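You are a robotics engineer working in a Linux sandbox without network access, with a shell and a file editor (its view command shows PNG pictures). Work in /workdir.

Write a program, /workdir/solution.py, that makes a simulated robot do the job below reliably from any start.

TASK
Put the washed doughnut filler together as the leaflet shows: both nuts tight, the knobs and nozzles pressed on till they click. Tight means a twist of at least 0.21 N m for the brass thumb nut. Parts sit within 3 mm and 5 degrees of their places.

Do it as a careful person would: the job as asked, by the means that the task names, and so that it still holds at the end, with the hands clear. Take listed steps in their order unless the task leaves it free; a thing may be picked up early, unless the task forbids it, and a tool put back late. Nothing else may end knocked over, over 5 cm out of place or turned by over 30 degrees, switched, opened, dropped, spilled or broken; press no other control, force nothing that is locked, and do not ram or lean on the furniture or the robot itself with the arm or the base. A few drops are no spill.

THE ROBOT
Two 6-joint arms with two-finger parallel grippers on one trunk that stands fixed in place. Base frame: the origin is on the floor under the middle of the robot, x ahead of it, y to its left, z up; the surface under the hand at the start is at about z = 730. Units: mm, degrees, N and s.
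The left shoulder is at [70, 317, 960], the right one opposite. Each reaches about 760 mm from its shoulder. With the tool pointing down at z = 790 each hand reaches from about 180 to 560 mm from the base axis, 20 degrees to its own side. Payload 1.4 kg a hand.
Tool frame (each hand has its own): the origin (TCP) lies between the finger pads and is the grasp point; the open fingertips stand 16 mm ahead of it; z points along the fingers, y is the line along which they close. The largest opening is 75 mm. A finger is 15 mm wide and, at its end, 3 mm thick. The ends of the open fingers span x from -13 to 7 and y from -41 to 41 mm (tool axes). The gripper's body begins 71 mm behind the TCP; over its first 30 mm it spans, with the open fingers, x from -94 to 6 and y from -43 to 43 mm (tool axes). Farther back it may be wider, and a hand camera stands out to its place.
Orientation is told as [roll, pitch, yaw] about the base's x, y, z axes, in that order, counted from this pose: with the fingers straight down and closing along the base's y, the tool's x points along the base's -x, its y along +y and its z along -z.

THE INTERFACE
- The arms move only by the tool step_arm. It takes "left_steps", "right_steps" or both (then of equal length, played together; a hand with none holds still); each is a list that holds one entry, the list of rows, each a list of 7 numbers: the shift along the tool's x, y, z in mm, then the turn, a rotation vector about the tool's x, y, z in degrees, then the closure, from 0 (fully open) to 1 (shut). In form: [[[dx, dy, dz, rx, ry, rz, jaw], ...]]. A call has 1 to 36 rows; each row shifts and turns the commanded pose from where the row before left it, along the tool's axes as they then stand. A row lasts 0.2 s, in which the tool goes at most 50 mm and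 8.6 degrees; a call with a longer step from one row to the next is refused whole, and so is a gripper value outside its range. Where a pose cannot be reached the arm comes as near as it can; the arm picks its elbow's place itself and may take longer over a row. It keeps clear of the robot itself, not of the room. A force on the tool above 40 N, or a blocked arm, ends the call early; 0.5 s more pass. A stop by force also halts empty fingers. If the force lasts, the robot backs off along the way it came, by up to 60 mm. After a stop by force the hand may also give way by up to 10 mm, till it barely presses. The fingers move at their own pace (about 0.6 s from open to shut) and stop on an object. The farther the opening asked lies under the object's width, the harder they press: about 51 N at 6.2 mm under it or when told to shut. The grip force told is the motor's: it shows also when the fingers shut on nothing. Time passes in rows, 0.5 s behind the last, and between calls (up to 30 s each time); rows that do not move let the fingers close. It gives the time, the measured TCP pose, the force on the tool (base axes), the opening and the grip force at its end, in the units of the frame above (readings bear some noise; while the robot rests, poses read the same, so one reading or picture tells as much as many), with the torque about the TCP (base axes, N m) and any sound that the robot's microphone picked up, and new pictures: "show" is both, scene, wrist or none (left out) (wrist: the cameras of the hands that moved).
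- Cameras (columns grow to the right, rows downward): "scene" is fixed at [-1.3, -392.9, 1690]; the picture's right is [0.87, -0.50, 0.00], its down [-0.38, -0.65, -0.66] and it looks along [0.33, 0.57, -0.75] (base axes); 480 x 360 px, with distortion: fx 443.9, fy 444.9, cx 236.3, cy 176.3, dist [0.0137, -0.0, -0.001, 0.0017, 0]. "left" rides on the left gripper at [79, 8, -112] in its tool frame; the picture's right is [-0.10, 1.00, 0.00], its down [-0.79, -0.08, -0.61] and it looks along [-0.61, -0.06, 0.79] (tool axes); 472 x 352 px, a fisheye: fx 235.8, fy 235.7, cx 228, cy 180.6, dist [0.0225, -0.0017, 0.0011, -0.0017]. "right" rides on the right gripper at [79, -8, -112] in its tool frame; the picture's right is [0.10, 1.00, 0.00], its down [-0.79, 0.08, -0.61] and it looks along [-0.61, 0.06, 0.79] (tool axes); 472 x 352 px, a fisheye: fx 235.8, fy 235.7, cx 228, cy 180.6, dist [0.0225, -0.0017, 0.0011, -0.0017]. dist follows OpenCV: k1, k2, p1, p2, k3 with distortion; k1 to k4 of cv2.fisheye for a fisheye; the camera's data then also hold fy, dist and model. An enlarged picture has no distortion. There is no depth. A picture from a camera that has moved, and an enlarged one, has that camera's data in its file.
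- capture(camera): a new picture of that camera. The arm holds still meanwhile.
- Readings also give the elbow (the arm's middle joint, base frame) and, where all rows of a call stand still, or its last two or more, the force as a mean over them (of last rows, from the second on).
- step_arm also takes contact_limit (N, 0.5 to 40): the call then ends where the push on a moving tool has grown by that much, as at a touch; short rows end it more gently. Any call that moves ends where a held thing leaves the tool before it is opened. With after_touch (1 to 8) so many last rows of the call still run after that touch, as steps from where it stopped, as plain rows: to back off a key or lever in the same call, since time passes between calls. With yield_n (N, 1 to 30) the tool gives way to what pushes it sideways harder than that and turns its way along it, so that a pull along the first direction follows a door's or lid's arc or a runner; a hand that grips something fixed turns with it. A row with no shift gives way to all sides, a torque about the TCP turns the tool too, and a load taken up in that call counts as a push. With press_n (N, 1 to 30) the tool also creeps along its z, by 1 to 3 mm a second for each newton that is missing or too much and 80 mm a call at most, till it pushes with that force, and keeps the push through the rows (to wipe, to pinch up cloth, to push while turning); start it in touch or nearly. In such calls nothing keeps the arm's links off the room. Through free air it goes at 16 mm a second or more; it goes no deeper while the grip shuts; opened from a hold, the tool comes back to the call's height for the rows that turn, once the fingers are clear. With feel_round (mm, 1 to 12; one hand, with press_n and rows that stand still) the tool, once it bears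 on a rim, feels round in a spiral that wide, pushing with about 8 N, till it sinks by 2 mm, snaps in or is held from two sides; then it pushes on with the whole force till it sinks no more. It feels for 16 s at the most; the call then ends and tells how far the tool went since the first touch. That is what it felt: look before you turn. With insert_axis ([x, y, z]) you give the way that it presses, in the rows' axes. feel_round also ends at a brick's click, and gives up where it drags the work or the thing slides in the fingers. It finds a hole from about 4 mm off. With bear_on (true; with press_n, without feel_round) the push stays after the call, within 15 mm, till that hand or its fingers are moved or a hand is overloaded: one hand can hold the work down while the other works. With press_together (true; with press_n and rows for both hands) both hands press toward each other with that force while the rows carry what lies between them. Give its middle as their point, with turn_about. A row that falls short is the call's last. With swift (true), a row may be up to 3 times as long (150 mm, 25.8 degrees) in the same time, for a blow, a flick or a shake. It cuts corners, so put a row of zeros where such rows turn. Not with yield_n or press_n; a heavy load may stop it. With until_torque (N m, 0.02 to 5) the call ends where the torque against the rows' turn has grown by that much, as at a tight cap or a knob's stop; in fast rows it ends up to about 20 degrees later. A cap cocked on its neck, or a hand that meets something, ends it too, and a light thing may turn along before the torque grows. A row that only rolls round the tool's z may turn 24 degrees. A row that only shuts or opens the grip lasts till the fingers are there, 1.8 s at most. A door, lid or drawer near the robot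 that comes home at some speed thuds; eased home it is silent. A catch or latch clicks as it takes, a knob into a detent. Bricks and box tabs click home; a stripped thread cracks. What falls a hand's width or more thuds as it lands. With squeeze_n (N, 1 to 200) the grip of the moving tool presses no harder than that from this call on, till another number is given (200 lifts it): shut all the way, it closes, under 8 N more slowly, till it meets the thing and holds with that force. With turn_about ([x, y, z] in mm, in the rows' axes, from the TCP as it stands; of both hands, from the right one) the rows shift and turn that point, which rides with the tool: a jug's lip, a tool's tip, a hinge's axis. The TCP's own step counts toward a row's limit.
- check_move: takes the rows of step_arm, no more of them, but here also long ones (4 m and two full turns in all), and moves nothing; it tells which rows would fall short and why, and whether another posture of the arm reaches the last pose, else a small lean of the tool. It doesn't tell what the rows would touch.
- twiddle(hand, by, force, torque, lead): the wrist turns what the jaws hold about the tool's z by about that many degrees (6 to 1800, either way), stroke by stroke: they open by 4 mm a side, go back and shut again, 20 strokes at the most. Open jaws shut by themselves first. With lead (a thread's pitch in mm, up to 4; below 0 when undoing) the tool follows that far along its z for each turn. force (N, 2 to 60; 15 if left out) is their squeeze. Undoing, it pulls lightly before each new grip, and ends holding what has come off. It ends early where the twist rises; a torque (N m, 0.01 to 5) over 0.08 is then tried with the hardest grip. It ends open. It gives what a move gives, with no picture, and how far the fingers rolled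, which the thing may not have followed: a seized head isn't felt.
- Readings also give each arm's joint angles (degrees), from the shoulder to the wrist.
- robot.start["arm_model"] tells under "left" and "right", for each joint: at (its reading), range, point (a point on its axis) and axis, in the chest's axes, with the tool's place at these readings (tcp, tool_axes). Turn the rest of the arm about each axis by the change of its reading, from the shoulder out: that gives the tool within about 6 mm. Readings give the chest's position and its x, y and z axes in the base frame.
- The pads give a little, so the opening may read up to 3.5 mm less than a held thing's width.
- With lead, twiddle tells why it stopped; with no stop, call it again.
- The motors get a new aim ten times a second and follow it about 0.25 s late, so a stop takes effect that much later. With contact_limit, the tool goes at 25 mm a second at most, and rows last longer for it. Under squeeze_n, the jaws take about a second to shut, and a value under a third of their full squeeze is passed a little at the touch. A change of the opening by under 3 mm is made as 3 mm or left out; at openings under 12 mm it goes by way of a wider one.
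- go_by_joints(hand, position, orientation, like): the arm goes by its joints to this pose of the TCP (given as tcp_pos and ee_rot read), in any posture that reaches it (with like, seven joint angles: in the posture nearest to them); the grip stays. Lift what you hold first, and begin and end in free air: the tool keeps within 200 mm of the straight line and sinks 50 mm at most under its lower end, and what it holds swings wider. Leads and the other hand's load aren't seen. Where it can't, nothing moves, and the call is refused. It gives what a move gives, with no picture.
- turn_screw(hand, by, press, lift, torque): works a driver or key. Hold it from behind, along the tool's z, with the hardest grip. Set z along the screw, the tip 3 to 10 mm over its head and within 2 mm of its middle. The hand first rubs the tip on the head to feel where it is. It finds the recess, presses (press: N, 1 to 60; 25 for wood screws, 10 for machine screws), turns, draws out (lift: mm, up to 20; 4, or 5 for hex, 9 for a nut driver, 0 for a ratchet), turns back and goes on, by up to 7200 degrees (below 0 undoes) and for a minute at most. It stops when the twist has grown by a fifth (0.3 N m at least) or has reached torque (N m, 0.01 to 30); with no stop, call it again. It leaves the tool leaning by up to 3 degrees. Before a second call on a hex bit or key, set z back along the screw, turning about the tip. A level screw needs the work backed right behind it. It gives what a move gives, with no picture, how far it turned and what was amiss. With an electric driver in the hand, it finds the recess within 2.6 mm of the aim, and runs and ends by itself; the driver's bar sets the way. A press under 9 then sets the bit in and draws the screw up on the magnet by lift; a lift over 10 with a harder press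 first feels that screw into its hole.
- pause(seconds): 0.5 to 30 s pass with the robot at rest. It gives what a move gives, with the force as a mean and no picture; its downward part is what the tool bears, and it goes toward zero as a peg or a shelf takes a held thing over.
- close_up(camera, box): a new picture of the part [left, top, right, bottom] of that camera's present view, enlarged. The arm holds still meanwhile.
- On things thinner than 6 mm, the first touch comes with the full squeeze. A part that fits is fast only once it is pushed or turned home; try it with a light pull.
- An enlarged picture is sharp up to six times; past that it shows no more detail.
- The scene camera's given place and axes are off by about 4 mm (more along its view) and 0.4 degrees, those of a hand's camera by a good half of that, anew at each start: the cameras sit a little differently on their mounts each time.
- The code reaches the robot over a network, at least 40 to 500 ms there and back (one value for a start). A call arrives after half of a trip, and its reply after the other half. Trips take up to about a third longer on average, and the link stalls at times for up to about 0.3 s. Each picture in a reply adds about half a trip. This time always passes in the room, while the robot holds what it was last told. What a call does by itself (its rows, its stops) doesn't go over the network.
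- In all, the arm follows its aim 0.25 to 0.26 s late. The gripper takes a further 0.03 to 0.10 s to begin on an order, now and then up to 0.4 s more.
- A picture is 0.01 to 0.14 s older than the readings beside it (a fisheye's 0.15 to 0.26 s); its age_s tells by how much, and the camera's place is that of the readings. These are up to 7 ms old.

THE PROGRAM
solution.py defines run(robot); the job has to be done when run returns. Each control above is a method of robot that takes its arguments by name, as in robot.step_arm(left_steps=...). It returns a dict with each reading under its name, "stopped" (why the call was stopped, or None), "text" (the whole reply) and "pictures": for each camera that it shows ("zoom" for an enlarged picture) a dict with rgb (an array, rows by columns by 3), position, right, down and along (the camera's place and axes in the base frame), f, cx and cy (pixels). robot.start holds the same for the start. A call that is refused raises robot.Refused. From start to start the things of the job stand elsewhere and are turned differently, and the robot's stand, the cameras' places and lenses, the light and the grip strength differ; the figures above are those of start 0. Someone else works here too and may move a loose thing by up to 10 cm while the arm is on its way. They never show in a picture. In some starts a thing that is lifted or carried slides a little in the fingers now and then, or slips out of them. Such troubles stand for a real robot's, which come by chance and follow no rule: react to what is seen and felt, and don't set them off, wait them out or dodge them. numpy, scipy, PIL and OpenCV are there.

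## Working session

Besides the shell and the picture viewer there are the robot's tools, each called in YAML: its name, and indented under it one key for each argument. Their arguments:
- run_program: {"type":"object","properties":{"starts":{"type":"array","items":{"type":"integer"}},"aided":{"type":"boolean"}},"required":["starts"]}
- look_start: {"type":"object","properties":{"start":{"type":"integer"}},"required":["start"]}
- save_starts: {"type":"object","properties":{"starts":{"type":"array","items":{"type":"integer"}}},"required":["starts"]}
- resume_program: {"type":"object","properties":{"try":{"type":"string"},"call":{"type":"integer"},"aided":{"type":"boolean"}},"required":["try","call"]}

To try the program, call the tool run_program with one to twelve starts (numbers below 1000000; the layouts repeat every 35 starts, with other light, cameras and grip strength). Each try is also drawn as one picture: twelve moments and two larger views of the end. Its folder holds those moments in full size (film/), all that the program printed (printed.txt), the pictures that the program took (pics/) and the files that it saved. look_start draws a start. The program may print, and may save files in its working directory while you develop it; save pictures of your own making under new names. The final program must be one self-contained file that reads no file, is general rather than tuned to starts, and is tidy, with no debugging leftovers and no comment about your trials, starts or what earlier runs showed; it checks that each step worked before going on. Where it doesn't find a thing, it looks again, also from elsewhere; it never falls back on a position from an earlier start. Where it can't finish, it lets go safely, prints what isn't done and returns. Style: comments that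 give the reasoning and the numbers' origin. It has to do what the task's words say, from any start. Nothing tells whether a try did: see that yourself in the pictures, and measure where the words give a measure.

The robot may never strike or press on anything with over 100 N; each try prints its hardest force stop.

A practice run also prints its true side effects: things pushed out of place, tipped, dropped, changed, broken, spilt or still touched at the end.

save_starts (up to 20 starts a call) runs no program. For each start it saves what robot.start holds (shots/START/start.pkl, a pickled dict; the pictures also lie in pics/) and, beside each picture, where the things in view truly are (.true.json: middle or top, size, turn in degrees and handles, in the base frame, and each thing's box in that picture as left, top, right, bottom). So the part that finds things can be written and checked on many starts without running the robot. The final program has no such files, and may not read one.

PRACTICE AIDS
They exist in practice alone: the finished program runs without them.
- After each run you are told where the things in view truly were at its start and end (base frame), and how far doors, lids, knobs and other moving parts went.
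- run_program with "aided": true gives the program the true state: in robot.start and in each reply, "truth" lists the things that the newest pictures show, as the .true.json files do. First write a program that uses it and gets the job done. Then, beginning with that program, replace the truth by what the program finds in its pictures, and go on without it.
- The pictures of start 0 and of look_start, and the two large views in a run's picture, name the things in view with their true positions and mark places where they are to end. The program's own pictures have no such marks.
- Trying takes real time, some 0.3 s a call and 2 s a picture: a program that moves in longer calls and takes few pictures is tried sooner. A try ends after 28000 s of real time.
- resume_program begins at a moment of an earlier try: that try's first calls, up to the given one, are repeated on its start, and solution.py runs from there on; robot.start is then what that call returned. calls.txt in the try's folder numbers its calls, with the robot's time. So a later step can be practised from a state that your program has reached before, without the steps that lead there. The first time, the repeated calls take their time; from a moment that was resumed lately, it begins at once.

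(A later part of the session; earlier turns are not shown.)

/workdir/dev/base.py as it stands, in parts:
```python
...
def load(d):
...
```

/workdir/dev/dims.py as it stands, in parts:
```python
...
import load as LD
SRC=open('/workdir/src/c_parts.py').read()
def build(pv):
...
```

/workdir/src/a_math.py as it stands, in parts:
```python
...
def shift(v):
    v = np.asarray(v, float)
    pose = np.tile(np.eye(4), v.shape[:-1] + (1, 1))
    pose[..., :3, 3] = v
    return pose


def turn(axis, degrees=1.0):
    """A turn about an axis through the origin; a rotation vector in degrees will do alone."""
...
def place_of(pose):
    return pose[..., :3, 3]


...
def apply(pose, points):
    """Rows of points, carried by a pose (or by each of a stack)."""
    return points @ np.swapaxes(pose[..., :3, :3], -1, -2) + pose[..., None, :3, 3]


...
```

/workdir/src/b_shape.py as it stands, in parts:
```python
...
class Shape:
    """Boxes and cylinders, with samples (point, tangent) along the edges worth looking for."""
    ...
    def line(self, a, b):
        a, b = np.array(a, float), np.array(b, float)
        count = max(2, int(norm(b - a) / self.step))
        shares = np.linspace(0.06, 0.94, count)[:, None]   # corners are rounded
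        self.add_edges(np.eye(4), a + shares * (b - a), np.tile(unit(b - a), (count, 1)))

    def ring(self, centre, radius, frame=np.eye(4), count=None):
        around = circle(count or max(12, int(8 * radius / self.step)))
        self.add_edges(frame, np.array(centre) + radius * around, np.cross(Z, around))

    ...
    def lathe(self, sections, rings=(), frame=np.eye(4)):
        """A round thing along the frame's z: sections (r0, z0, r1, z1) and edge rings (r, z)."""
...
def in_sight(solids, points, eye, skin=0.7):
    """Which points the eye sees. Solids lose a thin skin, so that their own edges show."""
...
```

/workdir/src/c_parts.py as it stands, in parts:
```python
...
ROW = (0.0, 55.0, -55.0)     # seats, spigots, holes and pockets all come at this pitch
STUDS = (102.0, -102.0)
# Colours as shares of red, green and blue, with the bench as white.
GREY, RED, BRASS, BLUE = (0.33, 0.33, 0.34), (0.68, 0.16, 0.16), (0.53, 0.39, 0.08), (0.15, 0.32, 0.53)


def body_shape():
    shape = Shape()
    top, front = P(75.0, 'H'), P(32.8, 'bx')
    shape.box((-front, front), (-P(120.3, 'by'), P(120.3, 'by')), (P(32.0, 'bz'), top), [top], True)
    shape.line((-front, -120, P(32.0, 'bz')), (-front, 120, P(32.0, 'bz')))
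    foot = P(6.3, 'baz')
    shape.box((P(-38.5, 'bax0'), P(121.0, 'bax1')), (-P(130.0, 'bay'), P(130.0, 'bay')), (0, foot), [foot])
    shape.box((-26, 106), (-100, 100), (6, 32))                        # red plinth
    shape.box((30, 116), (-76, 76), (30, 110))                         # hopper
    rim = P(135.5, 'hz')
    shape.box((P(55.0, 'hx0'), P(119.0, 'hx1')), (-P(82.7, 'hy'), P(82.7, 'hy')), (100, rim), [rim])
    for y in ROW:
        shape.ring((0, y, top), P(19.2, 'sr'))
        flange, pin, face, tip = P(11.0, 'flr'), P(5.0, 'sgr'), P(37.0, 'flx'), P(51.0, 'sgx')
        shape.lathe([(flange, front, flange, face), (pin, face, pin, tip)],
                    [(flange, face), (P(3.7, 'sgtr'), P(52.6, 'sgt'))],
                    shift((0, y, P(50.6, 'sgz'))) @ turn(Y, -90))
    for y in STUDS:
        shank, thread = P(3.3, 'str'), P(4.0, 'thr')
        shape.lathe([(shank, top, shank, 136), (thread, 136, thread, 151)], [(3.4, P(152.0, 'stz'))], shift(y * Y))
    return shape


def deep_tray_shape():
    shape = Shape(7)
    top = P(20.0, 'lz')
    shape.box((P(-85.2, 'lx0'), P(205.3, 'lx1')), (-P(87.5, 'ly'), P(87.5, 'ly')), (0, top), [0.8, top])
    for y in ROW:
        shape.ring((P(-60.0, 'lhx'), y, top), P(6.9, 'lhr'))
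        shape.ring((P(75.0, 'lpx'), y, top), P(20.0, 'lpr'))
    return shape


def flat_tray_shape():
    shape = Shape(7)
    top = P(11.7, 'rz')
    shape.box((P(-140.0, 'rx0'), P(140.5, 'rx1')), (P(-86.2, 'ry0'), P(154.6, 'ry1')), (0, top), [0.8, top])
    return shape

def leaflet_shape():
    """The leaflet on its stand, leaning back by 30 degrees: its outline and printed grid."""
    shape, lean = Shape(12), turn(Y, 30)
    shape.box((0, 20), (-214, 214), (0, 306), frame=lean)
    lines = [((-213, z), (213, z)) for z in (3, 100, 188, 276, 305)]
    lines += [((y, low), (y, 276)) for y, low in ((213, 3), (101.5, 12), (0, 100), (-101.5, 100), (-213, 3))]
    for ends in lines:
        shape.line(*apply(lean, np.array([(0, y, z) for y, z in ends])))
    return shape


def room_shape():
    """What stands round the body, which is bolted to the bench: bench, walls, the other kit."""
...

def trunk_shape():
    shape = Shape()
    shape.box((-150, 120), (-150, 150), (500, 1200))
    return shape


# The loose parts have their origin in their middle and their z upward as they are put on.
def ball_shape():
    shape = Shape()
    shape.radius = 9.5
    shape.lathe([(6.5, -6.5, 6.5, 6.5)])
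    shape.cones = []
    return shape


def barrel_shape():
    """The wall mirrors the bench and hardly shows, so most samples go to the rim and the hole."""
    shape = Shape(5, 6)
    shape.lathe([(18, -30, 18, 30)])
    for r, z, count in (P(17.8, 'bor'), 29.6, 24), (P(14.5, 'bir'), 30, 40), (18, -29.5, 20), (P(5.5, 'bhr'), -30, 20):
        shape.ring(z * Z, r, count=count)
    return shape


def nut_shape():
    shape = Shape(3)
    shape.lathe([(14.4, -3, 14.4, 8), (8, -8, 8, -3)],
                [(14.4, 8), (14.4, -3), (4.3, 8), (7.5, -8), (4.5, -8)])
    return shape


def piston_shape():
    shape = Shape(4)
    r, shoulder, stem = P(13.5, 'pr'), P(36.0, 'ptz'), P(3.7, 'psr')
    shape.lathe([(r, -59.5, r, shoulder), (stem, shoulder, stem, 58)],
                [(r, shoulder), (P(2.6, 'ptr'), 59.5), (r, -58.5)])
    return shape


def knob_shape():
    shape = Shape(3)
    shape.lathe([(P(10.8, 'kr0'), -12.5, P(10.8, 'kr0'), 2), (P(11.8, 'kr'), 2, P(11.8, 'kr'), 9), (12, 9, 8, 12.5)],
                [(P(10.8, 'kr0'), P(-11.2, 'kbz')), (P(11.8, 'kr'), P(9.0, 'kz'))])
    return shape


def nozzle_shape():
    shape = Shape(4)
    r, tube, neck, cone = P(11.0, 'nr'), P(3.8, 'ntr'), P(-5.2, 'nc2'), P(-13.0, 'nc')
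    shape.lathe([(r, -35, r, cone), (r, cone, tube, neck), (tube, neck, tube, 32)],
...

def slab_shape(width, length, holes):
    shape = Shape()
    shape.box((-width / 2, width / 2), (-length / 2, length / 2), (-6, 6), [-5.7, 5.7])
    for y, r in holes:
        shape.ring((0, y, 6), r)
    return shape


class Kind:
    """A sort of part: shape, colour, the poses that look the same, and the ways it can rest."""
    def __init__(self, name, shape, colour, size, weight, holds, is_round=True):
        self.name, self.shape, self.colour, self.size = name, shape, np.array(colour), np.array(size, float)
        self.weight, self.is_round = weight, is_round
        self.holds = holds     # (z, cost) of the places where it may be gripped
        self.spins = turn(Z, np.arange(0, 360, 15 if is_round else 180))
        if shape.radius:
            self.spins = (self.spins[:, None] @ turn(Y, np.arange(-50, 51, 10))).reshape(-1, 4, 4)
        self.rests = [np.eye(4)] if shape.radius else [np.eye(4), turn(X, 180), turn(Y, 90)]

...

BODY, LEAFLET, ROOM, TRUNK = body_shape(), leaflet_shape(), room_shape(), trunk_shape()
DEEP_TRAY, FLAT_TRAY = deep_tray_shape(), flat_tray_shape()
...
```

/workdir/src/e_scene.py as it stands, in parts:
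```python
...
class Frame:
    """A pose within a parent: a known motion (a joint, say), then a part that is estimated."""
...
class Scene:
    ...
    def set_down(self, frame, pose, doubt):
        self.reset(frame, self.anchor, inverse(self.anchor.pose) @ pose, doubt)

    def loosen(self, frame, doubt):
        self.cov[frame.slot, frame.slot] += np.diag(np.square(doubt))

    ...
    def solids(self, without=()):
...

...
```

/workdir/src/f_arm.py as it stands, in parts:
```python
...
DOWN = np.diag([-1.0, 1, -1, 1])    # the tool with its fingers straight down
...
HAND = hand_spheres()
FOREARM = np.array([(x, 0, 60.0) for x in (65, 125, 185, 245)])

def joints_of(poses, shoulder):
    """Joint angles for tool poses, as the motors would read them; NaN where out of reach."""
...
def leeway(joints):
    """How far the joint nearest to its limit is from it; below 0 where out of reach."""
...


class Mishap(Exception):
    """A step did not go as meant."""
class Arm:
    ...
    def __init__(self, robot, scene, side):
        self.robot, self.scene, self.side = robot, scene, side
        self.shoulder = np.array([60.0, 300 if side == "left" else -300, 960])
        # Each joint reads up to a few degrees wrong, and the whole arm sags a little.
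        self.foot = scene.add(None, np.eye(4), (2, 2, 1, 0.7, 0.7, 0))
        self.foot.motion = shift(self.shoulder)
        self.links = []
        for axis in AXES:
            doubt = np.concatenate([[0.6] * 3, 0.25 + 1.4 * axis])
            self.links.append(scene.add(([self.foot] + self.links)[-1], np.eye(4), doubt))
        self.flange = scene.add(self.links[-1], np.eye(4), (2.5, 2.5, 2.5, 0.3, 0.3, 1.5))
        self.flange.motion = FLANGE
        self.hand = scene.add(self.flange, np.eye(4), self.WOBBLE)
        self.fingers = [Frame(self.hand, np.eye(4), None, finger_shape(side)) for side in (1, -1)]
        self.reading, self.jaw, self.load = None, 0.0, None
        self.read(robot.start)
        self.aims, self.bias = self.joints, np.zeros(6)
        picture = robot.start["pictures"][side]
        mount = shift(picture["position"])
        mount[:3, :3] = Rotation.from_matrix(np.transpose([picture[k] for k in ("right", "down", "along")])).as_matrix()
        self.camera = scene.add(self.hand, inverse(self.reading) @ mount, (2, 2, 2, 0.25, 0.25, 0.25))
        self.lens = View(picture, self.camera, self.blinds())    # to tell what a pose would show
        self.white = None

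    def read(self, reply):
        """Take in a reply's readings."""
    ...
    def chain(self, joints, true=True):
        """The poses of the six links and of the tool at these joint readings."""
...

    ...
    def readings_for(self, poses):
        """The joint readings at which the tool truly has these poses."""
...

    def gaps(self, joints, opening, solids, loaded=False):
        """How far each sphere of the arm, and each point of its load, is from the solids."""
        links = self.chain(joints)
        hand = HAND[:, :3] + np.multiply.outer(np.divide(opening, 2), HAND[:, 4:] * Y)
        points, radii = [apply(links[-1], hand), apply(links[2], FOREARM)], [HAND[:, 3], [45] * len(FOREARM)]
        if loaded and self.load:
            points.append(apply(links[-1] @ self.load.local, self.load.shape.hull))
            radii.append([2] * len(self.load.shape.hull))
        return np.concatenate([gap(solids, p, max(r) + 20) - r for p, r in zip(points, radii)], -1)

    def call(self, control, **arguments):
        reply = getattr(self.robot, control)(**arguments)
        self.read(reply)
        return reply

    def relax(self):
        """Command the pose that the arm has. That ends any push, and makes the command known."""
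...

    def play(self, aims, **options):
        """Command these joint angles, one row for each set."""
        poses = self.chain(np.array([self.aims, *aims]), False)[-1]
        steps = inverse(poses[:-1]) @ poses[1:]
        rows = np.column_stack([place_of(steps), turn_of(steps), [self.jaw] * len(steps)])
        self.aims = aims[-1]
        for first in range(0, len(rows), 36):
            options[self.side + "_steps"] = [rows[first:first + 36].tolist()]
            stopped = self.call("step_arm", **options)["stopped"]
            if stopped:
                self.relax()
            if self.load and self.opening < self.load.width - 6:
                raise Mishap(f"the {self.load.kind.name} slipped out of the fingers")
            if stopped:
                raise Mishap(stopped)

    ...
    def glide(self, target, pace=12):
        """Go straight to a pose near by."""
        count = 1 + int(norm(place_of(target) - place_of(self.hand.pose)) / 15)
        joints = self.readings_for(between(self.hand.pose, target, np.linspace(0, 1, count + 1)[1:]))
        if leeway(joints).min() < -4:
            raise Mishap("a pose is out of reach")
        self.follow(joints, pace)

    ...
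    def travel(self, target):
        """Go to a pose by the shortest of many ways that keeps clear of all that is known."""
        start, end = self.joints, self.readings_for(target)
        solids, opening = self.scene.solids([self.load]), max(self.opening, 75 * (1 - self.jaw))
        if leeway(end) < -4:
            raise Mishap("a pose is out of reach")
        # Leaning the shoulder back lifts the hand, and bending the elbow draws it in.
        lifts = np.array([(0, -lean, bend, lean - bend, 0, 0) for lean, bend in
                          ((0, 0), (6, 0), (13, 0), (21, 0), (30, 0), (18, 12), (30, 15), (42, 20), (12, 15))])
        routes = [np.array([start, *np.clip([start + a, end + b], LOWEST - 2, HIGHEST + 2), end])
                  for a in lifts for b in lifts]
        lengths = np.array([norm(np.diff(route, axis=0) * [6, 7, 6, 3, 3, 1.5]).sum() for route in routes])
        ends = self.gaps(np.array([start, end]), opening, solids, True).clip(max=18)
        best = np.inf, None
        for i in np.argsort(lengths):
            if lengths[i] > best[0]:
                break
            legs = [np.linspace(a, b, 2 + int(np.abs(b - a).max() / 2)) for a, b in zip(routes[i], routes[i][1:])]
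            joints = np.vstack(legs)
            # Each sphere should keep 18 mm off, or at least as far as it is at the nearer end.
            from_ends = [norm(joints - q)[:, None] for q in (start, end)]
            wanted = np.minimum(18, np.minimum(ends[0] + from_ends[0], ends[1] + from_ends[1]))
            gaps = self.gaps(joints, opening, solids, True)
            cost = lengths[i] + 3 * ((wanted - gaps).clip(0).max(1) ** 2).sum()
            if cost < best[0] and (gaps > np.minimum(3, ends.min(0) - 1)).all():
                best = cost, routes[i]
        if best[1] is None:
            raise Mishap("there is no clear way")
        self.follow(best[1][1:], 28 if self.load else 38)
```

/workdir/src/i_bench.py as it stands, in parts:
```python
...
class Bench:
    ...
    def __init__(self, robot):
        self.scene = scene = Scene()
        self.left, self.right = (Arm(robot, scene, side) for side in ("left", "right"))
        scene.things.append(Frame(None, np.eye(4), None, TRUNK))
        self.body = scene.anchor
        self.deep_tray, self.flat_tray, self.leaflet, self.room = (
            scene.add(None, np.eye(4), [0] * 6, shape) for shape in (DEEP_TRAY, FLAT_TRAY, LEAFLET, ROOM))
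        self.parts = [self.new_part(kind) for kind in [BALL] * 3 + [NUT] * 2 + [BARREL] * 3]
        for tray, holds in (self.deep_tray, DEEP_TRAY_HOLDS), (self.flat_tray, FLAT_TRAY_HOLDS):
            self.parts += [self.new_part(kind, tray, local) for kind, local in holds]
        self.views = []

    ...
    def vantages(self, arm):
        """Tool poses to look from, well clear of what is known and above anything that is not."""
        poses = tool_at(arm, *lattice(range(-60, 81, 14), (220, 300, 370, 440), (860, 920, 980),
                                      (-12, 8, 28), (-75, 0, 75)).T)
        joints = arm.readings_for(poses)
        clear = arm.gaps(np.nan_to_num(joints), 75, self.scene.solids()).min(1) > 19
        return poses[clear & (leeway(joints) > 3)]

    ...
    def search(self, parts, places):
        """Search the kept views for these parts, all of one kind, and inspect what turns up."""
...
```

```bash
cd /workdir; cp -r src src_old1; python - <<'E'
import re
def sub(f,a,b,n=1):
    s=open('src/'+f).read(); assert s.count(a)>=1,(f,a); open('src/'+f,'w').write(s.replace(a,b) if n==0 else s.replace(a,b,n))
# bake the fitted sizes
for f in ('c_parts.py',):
    s=open('src/'+f).read(); s=re.sub(r"P\((-?[\d.]+), '\w+'\)",r"\1",s); open('src/'+f,'w').write(s)
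s=open('src/c_parts.py').read()
a=s.index('def body_shape'); b=s.index('def leaflet_shape')
s=s[:a]+'''def body_shape():
    shape = Shape()
    shape.box((-32.8, 32.8), (-120.3, 120.3), (32, 75), [75], True)    # valve block
    shape.line((-32.8, -120, 32), (-32.8, 120, 32))
    shape.box((-38.5, 121), (-130, 130), (0, 6.3), [6.3])              # foot
    shape.box((-26, 106), (-100, 100), (6, 32))                        # red plinth
    shape.box((30, 116), (-76, 76), (30, 110))                         # hopper
    shape.box((55, 119), (-82.7, 82.7), (100, 135.5), [135.5])
    for y in ROW:   # a barrel's seat, and the spigot in front of it
        shape.ring((0, y, 75), 19.2)
        shape.lathe([(11, 32.8, 11, 37), (5, 37, 5, 51)], [(11, 37), (3.7, 52.6)],
                    shift((0, y, 50.6)) @ turn(Y, -90))
    for y in STUDS:
        shape.lathe([(3.3, 75, 3.3, 136), (4, 136, 4, 151)], [(3.4, 152)], shift(y * Y))
    return shape


def deep_tray_shape():
    shape = Shape(7)
    shape.box((-85.2, 205.3), (-87.5, 87.5), (0, 20), [0.8, 20])
    for y in ROW:
        shape.ring((-60, y, 20), 6.9)
        shape.ring((75, y, 20), 20)
    return shape


def flat_tray_shape():
    shape = Shape(7)
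    shape.box((-140, 140.5), (-86.2, 154.6), (0, 11.7), [0.8, 11.7])
    for x in (-30, 30):   # rails under the plate and the bar
        shape.box((x - 4, x + 4), (-85, 28), (11, 24))
    for x, y in CRADLES:   # a rib under each nozzle's tube
        shape.box((x - 18, x - 12), (y - 8, y + 8), (11, 16))
    return shape


'''+s[b:]
s=s.replace('''STUDS = (102.0, -102.0)
''','''STUDS = (102.0, -102.0)
CRADLES = ((-93.3, 74), (-93.3, 129), (41.7, 129))
''')
a=s.index('def trunk_shape'); b=s.index('# The loose parts')
s=s[:a]+'''def stand_shape():
    """The robot's own stand, in the base frame: as large as check_move takes it to be."""
    shape = Shape()
    shape.box((-150, 167), (-440, 440), (763, 860))
    shape.lathe([(35, 860, 35, 1700)])
    for y in (300, -300):
        shape.lathe([(50, 860, 50, 930), (70, 930, 70, 1030)], frame=shift((60, y, 0)))
    return shape


'''+s[b:]
a=s.index('def barrel_shape'); b=s.index('def slab_shape')
s=s[:a]+'''def barrel_shape():
    """The wall mirrors the bench and hardly shows, so most samples go to the rim and the hole."""
    shape = Shape(5, 6)
    shape.lathe([(18, -30, 18, 30)])
    for r, z, count in (17.8, 29.6, 24), (14.5, 30, 40), (18, -29.5, 20), (5.5, -30, 20):
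        shape.ring(z * Z, r, count=count)
    return shape


def nut_shape():
    shape = Shape(3)
    shape.lathe([(14.4, -3, 14.4, 8), (8, -8, 8, -3)], [(14.4, 8), (14.4, -3), (4.3, 8), (7.5, -8), (4.5, -8)])
    return shape


def piston_shape():
    shape = Shape(4)
    shape.lathe([(13.5, -59.5, 13.5, 36), (3.7, 36, 3.7, 58)], [(13.5, 36), (2.6, 59.5), (13.5, -58.5)])
    return shape


def knob_shape():
    shape = Shape(3)
    shape.lathe([(10.8, -12.5, 10.8, 2), (11.8, 2, 11.8, 9), (12, 9, 8, 12.5)], [(10.8, -11.2), (11.8, 9)])
    return shape


def nozzle_shape():
    shape = Shape(4)
    shape.lathe([(11, -35, 11, -13), (11, -13, 3.8, -5.2), (3.8, -5.2, 3.8, 32)], [(11, -34.7), (3, 35)])
    return shape


'''+s[b:]
s=s.replace('''        self.weight, self.is_round = weight, is_round
        self.holds = holds     # (z, cost) of the places where it may be gripped
''','''        self.weight, self.is_round = weight, is_round     # in N
        self.holds = holds     # where along its length it may be gripped, its width there, and a cost
''')
a=s.index('BODY, LEAFLET, ROOM, TRUNK')
s=s[:a]+'''BODY, LEAFLET, ROOM, STAND = body_shape(), leaflet_shape(), room_shape(), stand_shape()
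DEEP_TRAY, FLAT_TRAY = deep_tray_shape(), flat_tray_shape()
BALL = Kind("ball", ball_shape(), RED, (19, 19, 19), 0, [(0, 19, 0)])
BARREL = Kind("barrel", barrel_shape(), GREY, (36, 36, 60), 1.8, [(16, 36, 0), (0, 36, 0.3)])
NUT = Kind("nut", nut_shape(), BRASS, (28, 28, 16), 0.6, [(2.5, 28, 0)])
PISTON = Kind("piston", piston_shape(), GREY, (27, 27, 119), 0.7, [(24, 27, 0), (0, 27, 1)])
KNOB = Kind("knob", knob_shape(), GREY, (24, 24, 25), 0.1, [(3, 24, 0)])
NOZZLE = Kind("nozzle", nozzle_shape(), GREY, (22, 22, 70), 0.1,
              [(-22, 22, 0), (4, 7.6, 0.5), (24, 7.6, 1), (27, 7.6, 1.2), (30, 7.6, 2)])
PLATE = Kind("plate", slab_shape(50, 236, [(y, 14.4) for y in ROW] + [(y, 4.8) for y in STUDS]),
             GREY, (50, 236, 12), 2.5, [(0, 50, 0), (12, 50, 1), (-12, 50, 1)], False)
BAR = Kind("bar", slab_shape(26, 150, [(y, 4.8) for y in ROW]),
           RED, (26, 150, 12), 0.6, [(y, 26, abs(y) / 25) for y in (0, 14, -14, 52, -52)], False)
KINDS = [BALL, NUT, BAR, PLATE, PISTON, NOZZLE, KNOB, BARREL]    # the easiest to see come first

# What each tray is made to hold, and where.
DEEP_TRAY_HOLDS = ([(KNOB, shift((0, y, 32.5))) for y in ROW]
                   + [(PISTON, shift((165, y, 65.5))) for y in ROW])
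FLAT_TRAY_HOLDS = ([(PLATE, shift((0, 0, 30)) @ turn(Z, 90)), (BAR, shift((0, -68, 30)) @ turn(Z, 90))]
                   + [(NOZZLE, shift((x, y, 20.3)) @ turn(Y, -90)) for x, y in CRADLES])


'''
open('src/c_parts.py','w').write(s)

sub('e_scene.py','''    def loosen(self''','''    def lose(self, part):
        """Stop counting on a part. Its frame stays where it was last, as a hint for the search."""
        self.set_down(part, part.pose, [0] * 6)
        self.things.remove(part)

    def loosen(self''')
sub('f_arm.py','''FOREARM = np.array''','''# The corners of camera, fingers and palm that the robot keeps off its own stand.
CORNERS = np.array([(x, 8 + side * 18, z) for x, z in ((88, -102), (94, -115), (101, -128), (75, -148)) for side in (1, -1)]
                   + [(x, side * y, z) for side in (1, -1) for x, y, z in
                      ((6, 20, 16), (6, 25, -14), (6, 42, -55), (6, 43, -100), (-92, 42, -52))], float)
FOREARM = np.array''')
sub('f_arm.py','''        self.reading, self.jaw, self.load = None, 0.0, None
''','''        self.reading, self.jaw, self.load, self.clicks = None, 0.0, None, 0
''')
sub('f_arm.py','''    def gaps(self, joints, opening, solids, loaded=False):
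        """How far each sphere of the arm, and each point of its load, is from the solids."""
        links = self.chain(joints)
        hand = HAND[:, :3] + np.multiply.outer(np.divide(opening, 2), HAND[:, 4:] * Y)
        points, radii = [apply(links[-1], hand), apply(links[2], FOREARM)], [HAND[:, 3], [45] * len(FOREARM)]
        if loaded and self.load:
            points.append(apply(links[-1] @ self.load.local, self.load.shape.hull))
            radii.append([2] * len(self.load.shape.hull))
        return np.concatenate([gap(solids, p, max(r) + 20) - r for p, r in zip(points, radii)], -1)

    def call(self, control, **arguments):
        reply = getattr(self.robot, control)(**arguments)
        self.read(reply)
''','''    def spare(self, joints):
        """The leeway in degrees, or the mm left to the stand less 4, whichever is less."""
        corners = apply(self.chain(np.nan_to_num(joints), False)[-1], CORNERS * [1, np.sign(self.shoulder[1]), 1])
        return np.minimum(leeway(joints), gap(STAND.solids, corners).min(-1) - 4)

    def gaps(self, joints, opening, solids, loaded=False):
        """How far each sphere of the arm, and each point of its load, is from the solids."""
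        links = self.chain(joints)
        hand = HAND[:, :3] + np.multiply.outer(np.divide(opening, 2), HAND[:, 4:] * Y)
        gaps = [gap(solids, apply(links[-1], hand), 57) - HAND[:, 3], gap(solids, apply(links[2], FOREARM), 65) - 45]
        if loaded and self.load:
            gaps.append(gap(solids + STAND.solids, apply(links[-1] @ self.load.local, self.load.shape.hull), 22) - 2)
        return np.concatenate(gaps, -1)

    def call(self, control, **arguments):
        reply = getattr(self.robot, control)(**arguments)
        self.read(reply)
        self.clicks += "snap" in str(reply.get("heard"))
''')
sub('f_arm.py','''            stopped = self.call("step_arm", **options)["stopped"]
            if stopped:
                self.relax()
            if self.load and self.opening < self.load.width - 6:
                raise Mishap(f"the {self.load.kind.name} slipped out of the fingers")
            if stopped:
''','''            reply = self.call("step_arm", **options)
            stopped = reply["stopped"] or ("out of reach" in reply["text"] and "the arm fell short")
            if stopped:
                self.relax()
            if self.load and self.opening < min(self.load.width - 3, 0.75 * self.load.width):
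                part, self.load = self.load, None
                self.scene.lose(part)
                raise Mishap(f"the {part.kind.name} slipped out of the fingers")
            if stopped:
''')
sub('f_arm.py','''        if leeway(joints).min() < -4:''','''        if self.spare(joints).min() < -6:''')
sub('f_arm.py','''        if leeway(end) < -4:''','''        if self.spare(end) < -4:''')
sub('f_arm.py','''        ends = self.gaps(np.array([start, end]), opening, solids, True).clip(max=18)
''','''
        def room(joints):
            return np.column_stack([self.gaps(joints, opening, solids, True), self.spare(joints) + 10])
        ends = room(np.array([start, end])).clip(max=18)
''')
sub('f_arm.py','''            gaps = self.gaps(joints, opening, solids, True)
            cost = lengths[i] + 3 * ((wanted - gaps).clip(0).max(1) ** 2).sum()
            if cost < best[0] and (gaps > np.minimum(3, ends.min(0) - 1)).all():''','''            gaps = room(joints)
            cost = lengths[i] + 3 * ((wanted - gaps).clip(0).max(1) ** 2).sum()
            if cost < best[0] and (gaps > np.minimum(7, ends.min(0) - 1)).all():''')
sub('i_bench.py','''        scene.things.append(Frame(None, np.eye(4), None, TRUNK))
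''','')
sub('i_bench.py','(leeway(joints) > 3)','(arm.spare(joints) > 3)')
E
cat > src/h_grasp.py <<'E'
# ---------------------------------------------------------------------------------------------
# Grasps. A part is taken with a grasp that also suits the place it goes to; if there is none,
# it is first put down somewhere else, or another way up, by either arm.
# ---------------------------------------------------------------------------------------------
BACK_OFF = 45.0   # the hand comes and goes along its fingers by this much


class Grasp:
    """The tool's pose in a part's frame, the width that it spans, and how far it opens for it."""

    def __init__(self, pose, width, opening, cost=0.0):
        self.pose, self.width, self.opening, self.cost = pose, width, opening, cost


@functools.cache
def grasps_of(kind):
    """The fingers close across the part's length at one of its holds, at any pitch."""
    # Where on the pads the part is pinched (x, z), and the cost: the tips are for parts that lie low.
    pinches = [(-3, 8, 0), (-1, 11.5, 0.4)] + [(0, 9.5, 0)] * (kind is NUT)
    pitches = [0] if kind is BALL else range(-170, 190, 10) if kind.is_round else range(-50, 60, 10)
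    if kind is NOZZLE:   # there is little room between the clamp plate and the robot's stand
        pitches = [*range(-120, -50, 10), *range(-45, 50, 15), *np.arange(50, 101, 2.5), 110, 120]
    frames = [((shift(along * Z) if kind.is_round else shift(along * Y) @ turn(Z, 90)) @ turn(Y, pitch), width, cost)
              for along, width, cost in kind.holds for pitch in pitches]
    if kind in (BARREL, NUT):   # end to end, for one that lies far away
        frames.append((turn(X, 90), kind.size[2], 2))
    grasps = [Grasp(frame @ DOWN @ shift((-x, 0, -z)), width, min(75, width + play), cost + tips + tight)
              for frame, width, cost in frames for x, z, tips in pinches for play, tight in ((15, 0), (8, 1.5))]
    return np.array([g for g in grasps if (
        gap(kind.shape.solids, apply(g.pose, HAND[:, :3] + g.width / 2 * HAND[:, 4:] * Y), 50) > HAND[:, 3] - 0.6).all()])


def efforts(arm, kind, grasps, pose, way_out, solids, wanted=True):
    """What each wanted grasp costs on a part at this pose, which comes free by the shift `way_out`.

    A part looks the same in all its spins, so the best one counts; its tool pose is given too.
    """
    tools = pose @ kind.spins @ np.array([grasp.pose for grasp in grasps])[:, None]
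    costs = 3 * (1 + tools[..., 2, 2])    # the fingers had best point down
    costs[(costs > 3.3) | (leeway(joints_of(tools, arm.shoulder)) < -4) | ~np.reshape(wanted, (-1, 1))] = np.inf
    openings = np.array([grasp.opening for grasp in grasps])
    for lift, back in (0, 0), (1, 0), (0, 1), (0.4, 0), (0, 0.4):
        alive = np.nonzero(np.isfinite(costs))
        if not len(alive[0]):
            break
        stations = shift(lift * way_out) @ tools[alive] @ shift(-back * BACK_OFF * Z)
        joints = arm.readings_for(stations)
        spare, gaps = arm.spare(joints), arm.gaps(np.nan_to_num(joints), openings[alive[0]], solids)
        cost = ((7 - gaps).clip(0) ** 2).sum(1) / 120 + (15 - spare).clip(0) ** 2 / 200
        if back == 1:   # from here the camera has to see the part
            cost += 3 * ~in_sight(solids, place_of(stations @ arm.camera.local), place_of(pose))
        costs[alive] += np.where((spare < 0) | (gaps.min(1) < 0.8), np.inf, cost)
    return costs.min(1), tools[np.arange(len(grasps)), costs.argmin(1)]


E
grep -n "heard\|snap" runs/023_start4/dev.log | head -5; grep -v -e go_by -e settle -e look runs/022_start4/dev.log | cut -c1-170 | head -60
```

```text
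129: 559  981  12  376   call step_arm heard: snap F=[-2.0, 0.4, 16.3] T=[-0.2, -0.18, 0.01] w=22.3
159: 591 1028  14  444   call step_arm heard: snap F=[-0.4, 0.1, 16.2] T=[-0.09, -0.13, 0.04] w=22.7
189: 624 1081  16  515   call step_arm heard: snap F=[0.8, -0.7, 15.5] T=[-0.09, -0.04, 0.01] w=22.0
 373    0   0    1 resumed /workdir/runs/020_start4/ck_nutsdown.pkl
 379  692   1    8 w 27.0
 380  696   1   18   call step_arm {} STOP stopped in row 10 (left hand): the torque grew by the amount asked; the commanded pose is now the measured one  F=[-0.1, -0.1, 
 381  697   1   20 stop
 381  697   1   20 roll -60.113926331463084 27.0 [0.01, -0.07, 0.02]
 382  699   1   23 4 roll -58.22 lead [-0.17  0.43 -0.44 -0.08  0.36 -2.06] 27.0 [0.08, 0.19, 0.14] [-0.2, -2.0, -1.2]
 383  700   1   25 4 roll -56.50 lead [-0.22  0.31 -0.32 -0.22  0.46 -2.19] 27.0 [0.05, 0.08, 0.23] [1.0, -1.0, -0.6]
 392  713   1   35 w 26.6
 393  715   1   39   call step_arm {} STOP stopped in row 5 (left hand): the torque grew by the amount asked; the commanded pose is now the measured one  F=[-0.8, 1.8, 0.
 394  716   1   41 stop
 394  716   1   41 roll -79.18599580568001 26.6 [-0.1, -0.09, 0.05]
 395  718   1   44 4 roll -77.68 lead [-0.1   0.27 -0.56  0.03  0.39 -2.41] 26.6 [0.36, 0.28, 0.17] [-0.6, -0.5, -0.3]
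 396  720   1   49 4 roll -76.27 lead [-0.12  0.15 -0.41 -0.12  0.43 -2.49] 26.6 [0.15, 0.2, 0.23] [-0.7, -1.3, 0.0]
 397  721   1   52 4 roll -74.86 lead [-0.08  0.17 -0.44 -0.1   0.41 -2.53] 26.6 [0.15, 0.25, 0.24] [0.2, -0.3, -0.2]
 398  723   1   54 4 roll -73.45 lead [-0.14 -0.07 -0.11 -0.35  0.53 -2.46] 26.6 [0.11, 0.18, 0.19] [-0.5, -1.0, 0.1]
 406  735   1   68 w 27.0
 407  736   1   72   call step_arm {} STOP stopped in row 4 (left hand): the torque grew by the amount asked; the commanded pose is now the measured one  F=[-1.1, 1.1, -0
 408  737   1   75 stop
 408  737   1   75 roll -87.74470730377473 27.0 [-0.02, -0.13, 0.05]
 409  739   1   81 4 roll -86.44 lead [-0.05 -0.03 -0.41  0.03  0.18 -2.66] 27.0 [0.04, 0.13, 0.3] [-1.3, -1.0, -1.5]
 410  740   1   86 4 roll -85.44 lead [-0.1   0.02 -0.47  0.06  0.19 -2.9 ] 27.0 [0.07, 0.14, 0.34] [1.2, -1.9, -1.3]
 411  742   1   89 4 roll -84.44 lead [-0.13 -0.03 -0.4  -0.03  0.17 -2.87] 27.0 [0.09, 0.08, 0.35] [-0.4, -1.9, -1.0]
 412  744   1   92 4 roll -83.53 lead [-0.19 -0.02 -0.42 -0.03  0.28 -2.89] 27.0 [0.02, 0.14, 0.31] [-0.4, -1.3, -1.6]
 415  748   1   99 CHECKPOINT tight call 415
 421  757   2  106 w 27.7
 422  758   2  110   call step_arm {} STOP stopped in row 4 (left hand): the torque grew by the amount asked; the commanded pose is now the measured one  F=[1.2, 0.9, 0.3
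 423  759   2  112 stop
 423  759   2  112 roll -88.95721264976687 27.7 [0.0, 0.09, -0.04]
 424  761   2  115 5 roll -85.53 lead [-0.16 -0.08 -0.24  0.05  0.18 -1.43] 27.4 [-0.01, 0.03, 0.2] [-1.0, -0.5, 0.3]
 425  763   2  118 5 roll -81.93 lead [-0.14 -0.11 -0.17  0.    0.07 -1.27] 27.4 [-0.06, 0.0, 0.11] [-1.3, -0.1, -0.4]
 426  764   2  121 5 roll -78.70 lead [-0.19  0.31 -0.74  0.63  0.05 -1.61] 26.6 [0.19, 0.25, 0.11] [-0.2, 1.2, 0.0]
 427  766   2  124 5 roll -76.10 lead [-0.26  0.11 -0.44  0.26  0.03 -2.15] 26.6 [0.13, 0.09, 0.26] [-0.9, 0.1, -0.8]
 428  768   2  129 8 roll -71.27 lead [-0.41  0.07 -0.44  0.16  0.18 -2.78] 26.6 [0.07, 0.11, 0.28] [0.4, 0.6, 0.7]
 429  770   2  132 8 roll -66.64 lead [-0.47  0.08 -0.46  0.25  0.23 -2.92] 26.6 [0.14, 0.16, 0.34] [-0.6, -0.7, 0.5]
 430  772   2  136 8 roll -62.63 lead [-0.52  0.19 -0.67  0.42  0.24 -3.48] 26.6 [-0.09, 0.05, 0.42] [-1.6, -0.1, 0.4]
 431  774   2  139 8 roll -58.71 lead [-0.56  0.07 -0.48  0.25  0.28 -3.53] 26.6 [0.01, 0.11, 0.41] [-0.3, 0.9, -0.4]
 432  776   2  142 8 roll -55.30 lead [-0.6   0.37 -0.95  0.7   0.31 -4.01] 27.0 [-0.09, 0.15, 0.5] [-0.9, -0.2, 0.2]
 433  778   2  145 12 roll -48.29 lead [-0.62  0.28 -0.73  0.62  0.2  -4.38] 27.0 [0.01, 0.17, 0.57] [0.4, -0.2, 0.3]
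 434  780   2  149 12 roll -40.48 lead [-0.61 -0.02 -0.19  0.57  0.04 -3.6 ] 27.4 [0.07, 0.15, 0.46] [0.6, -0.7, 0.5]
 435  782   2  152 12 roll -30.17 lead [-0.32  0.21 -0.36  1.58 -0.2  -1.4 ] 26.3 [0.11, -0.04, 0.15] [0.6, -0.2, -0.4]
 436  785   2  156 12 roll -20.87 lead [-0.31  0.05  0.01  1.63 -0.42 -2.4 ] 25.9 [0.22, 0.04, 0.3] [0.3, -1.1, -0.4]
 437  786   2  158   call step_arm {} STOP stopped in row 5 (left hand): the held thing left the tool; the commanded pose is now the measured one  F=[2.3, 0.3, -1.0] T=[0
 438  787   2  159 Traceback (most recent call last):
  File "/workdir/dev/harness.py", line 113, in run
    body(job)
    ~~~~^^^^^
  File "solution.py", line 50, in body
    snug(job,job.seats[8],.3,[5]*4+[8]*5+[12]*5+[16]*4)
    ~~~~^^^^^^^^^^^^^^^^^^^^^^^^^^^^^^^^^^^^^^^^^^^^^^^
  File "solution.py", line 42, in snug
    arm.steer([arm.readings_for(rolled(job,seat,r0+t,h))+arm.sag()],12,2)
    ~~~~~~~~~^^^^^^^^^^^^^^^^^^^^^^^^^^^^^^^^^^^^^^^^^^^^^^^^^^^^^^^^^^^^
  File "/workdir/src/f_arm.py", line 213, in steer
    self.play(np.transpose([np.interp(marks, way, angles) for angles in aims.T]), **options)
    ~~~~~~~~~^^^^^^^^^^^^^^^^^^^^^^^^^^^^^^^^^^^^^^^^^^^^^^^^^^^^^^^^^^^^^^^^^^^^^^^^^^^^^^^
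  File "/workdir/src/f_arm.py", line 187, in play
    raise Mishap(stopped)
harness.Mishap: stopped in row 5 (left hand): the held thing left the tool; the commanded pose is now the measured one
```

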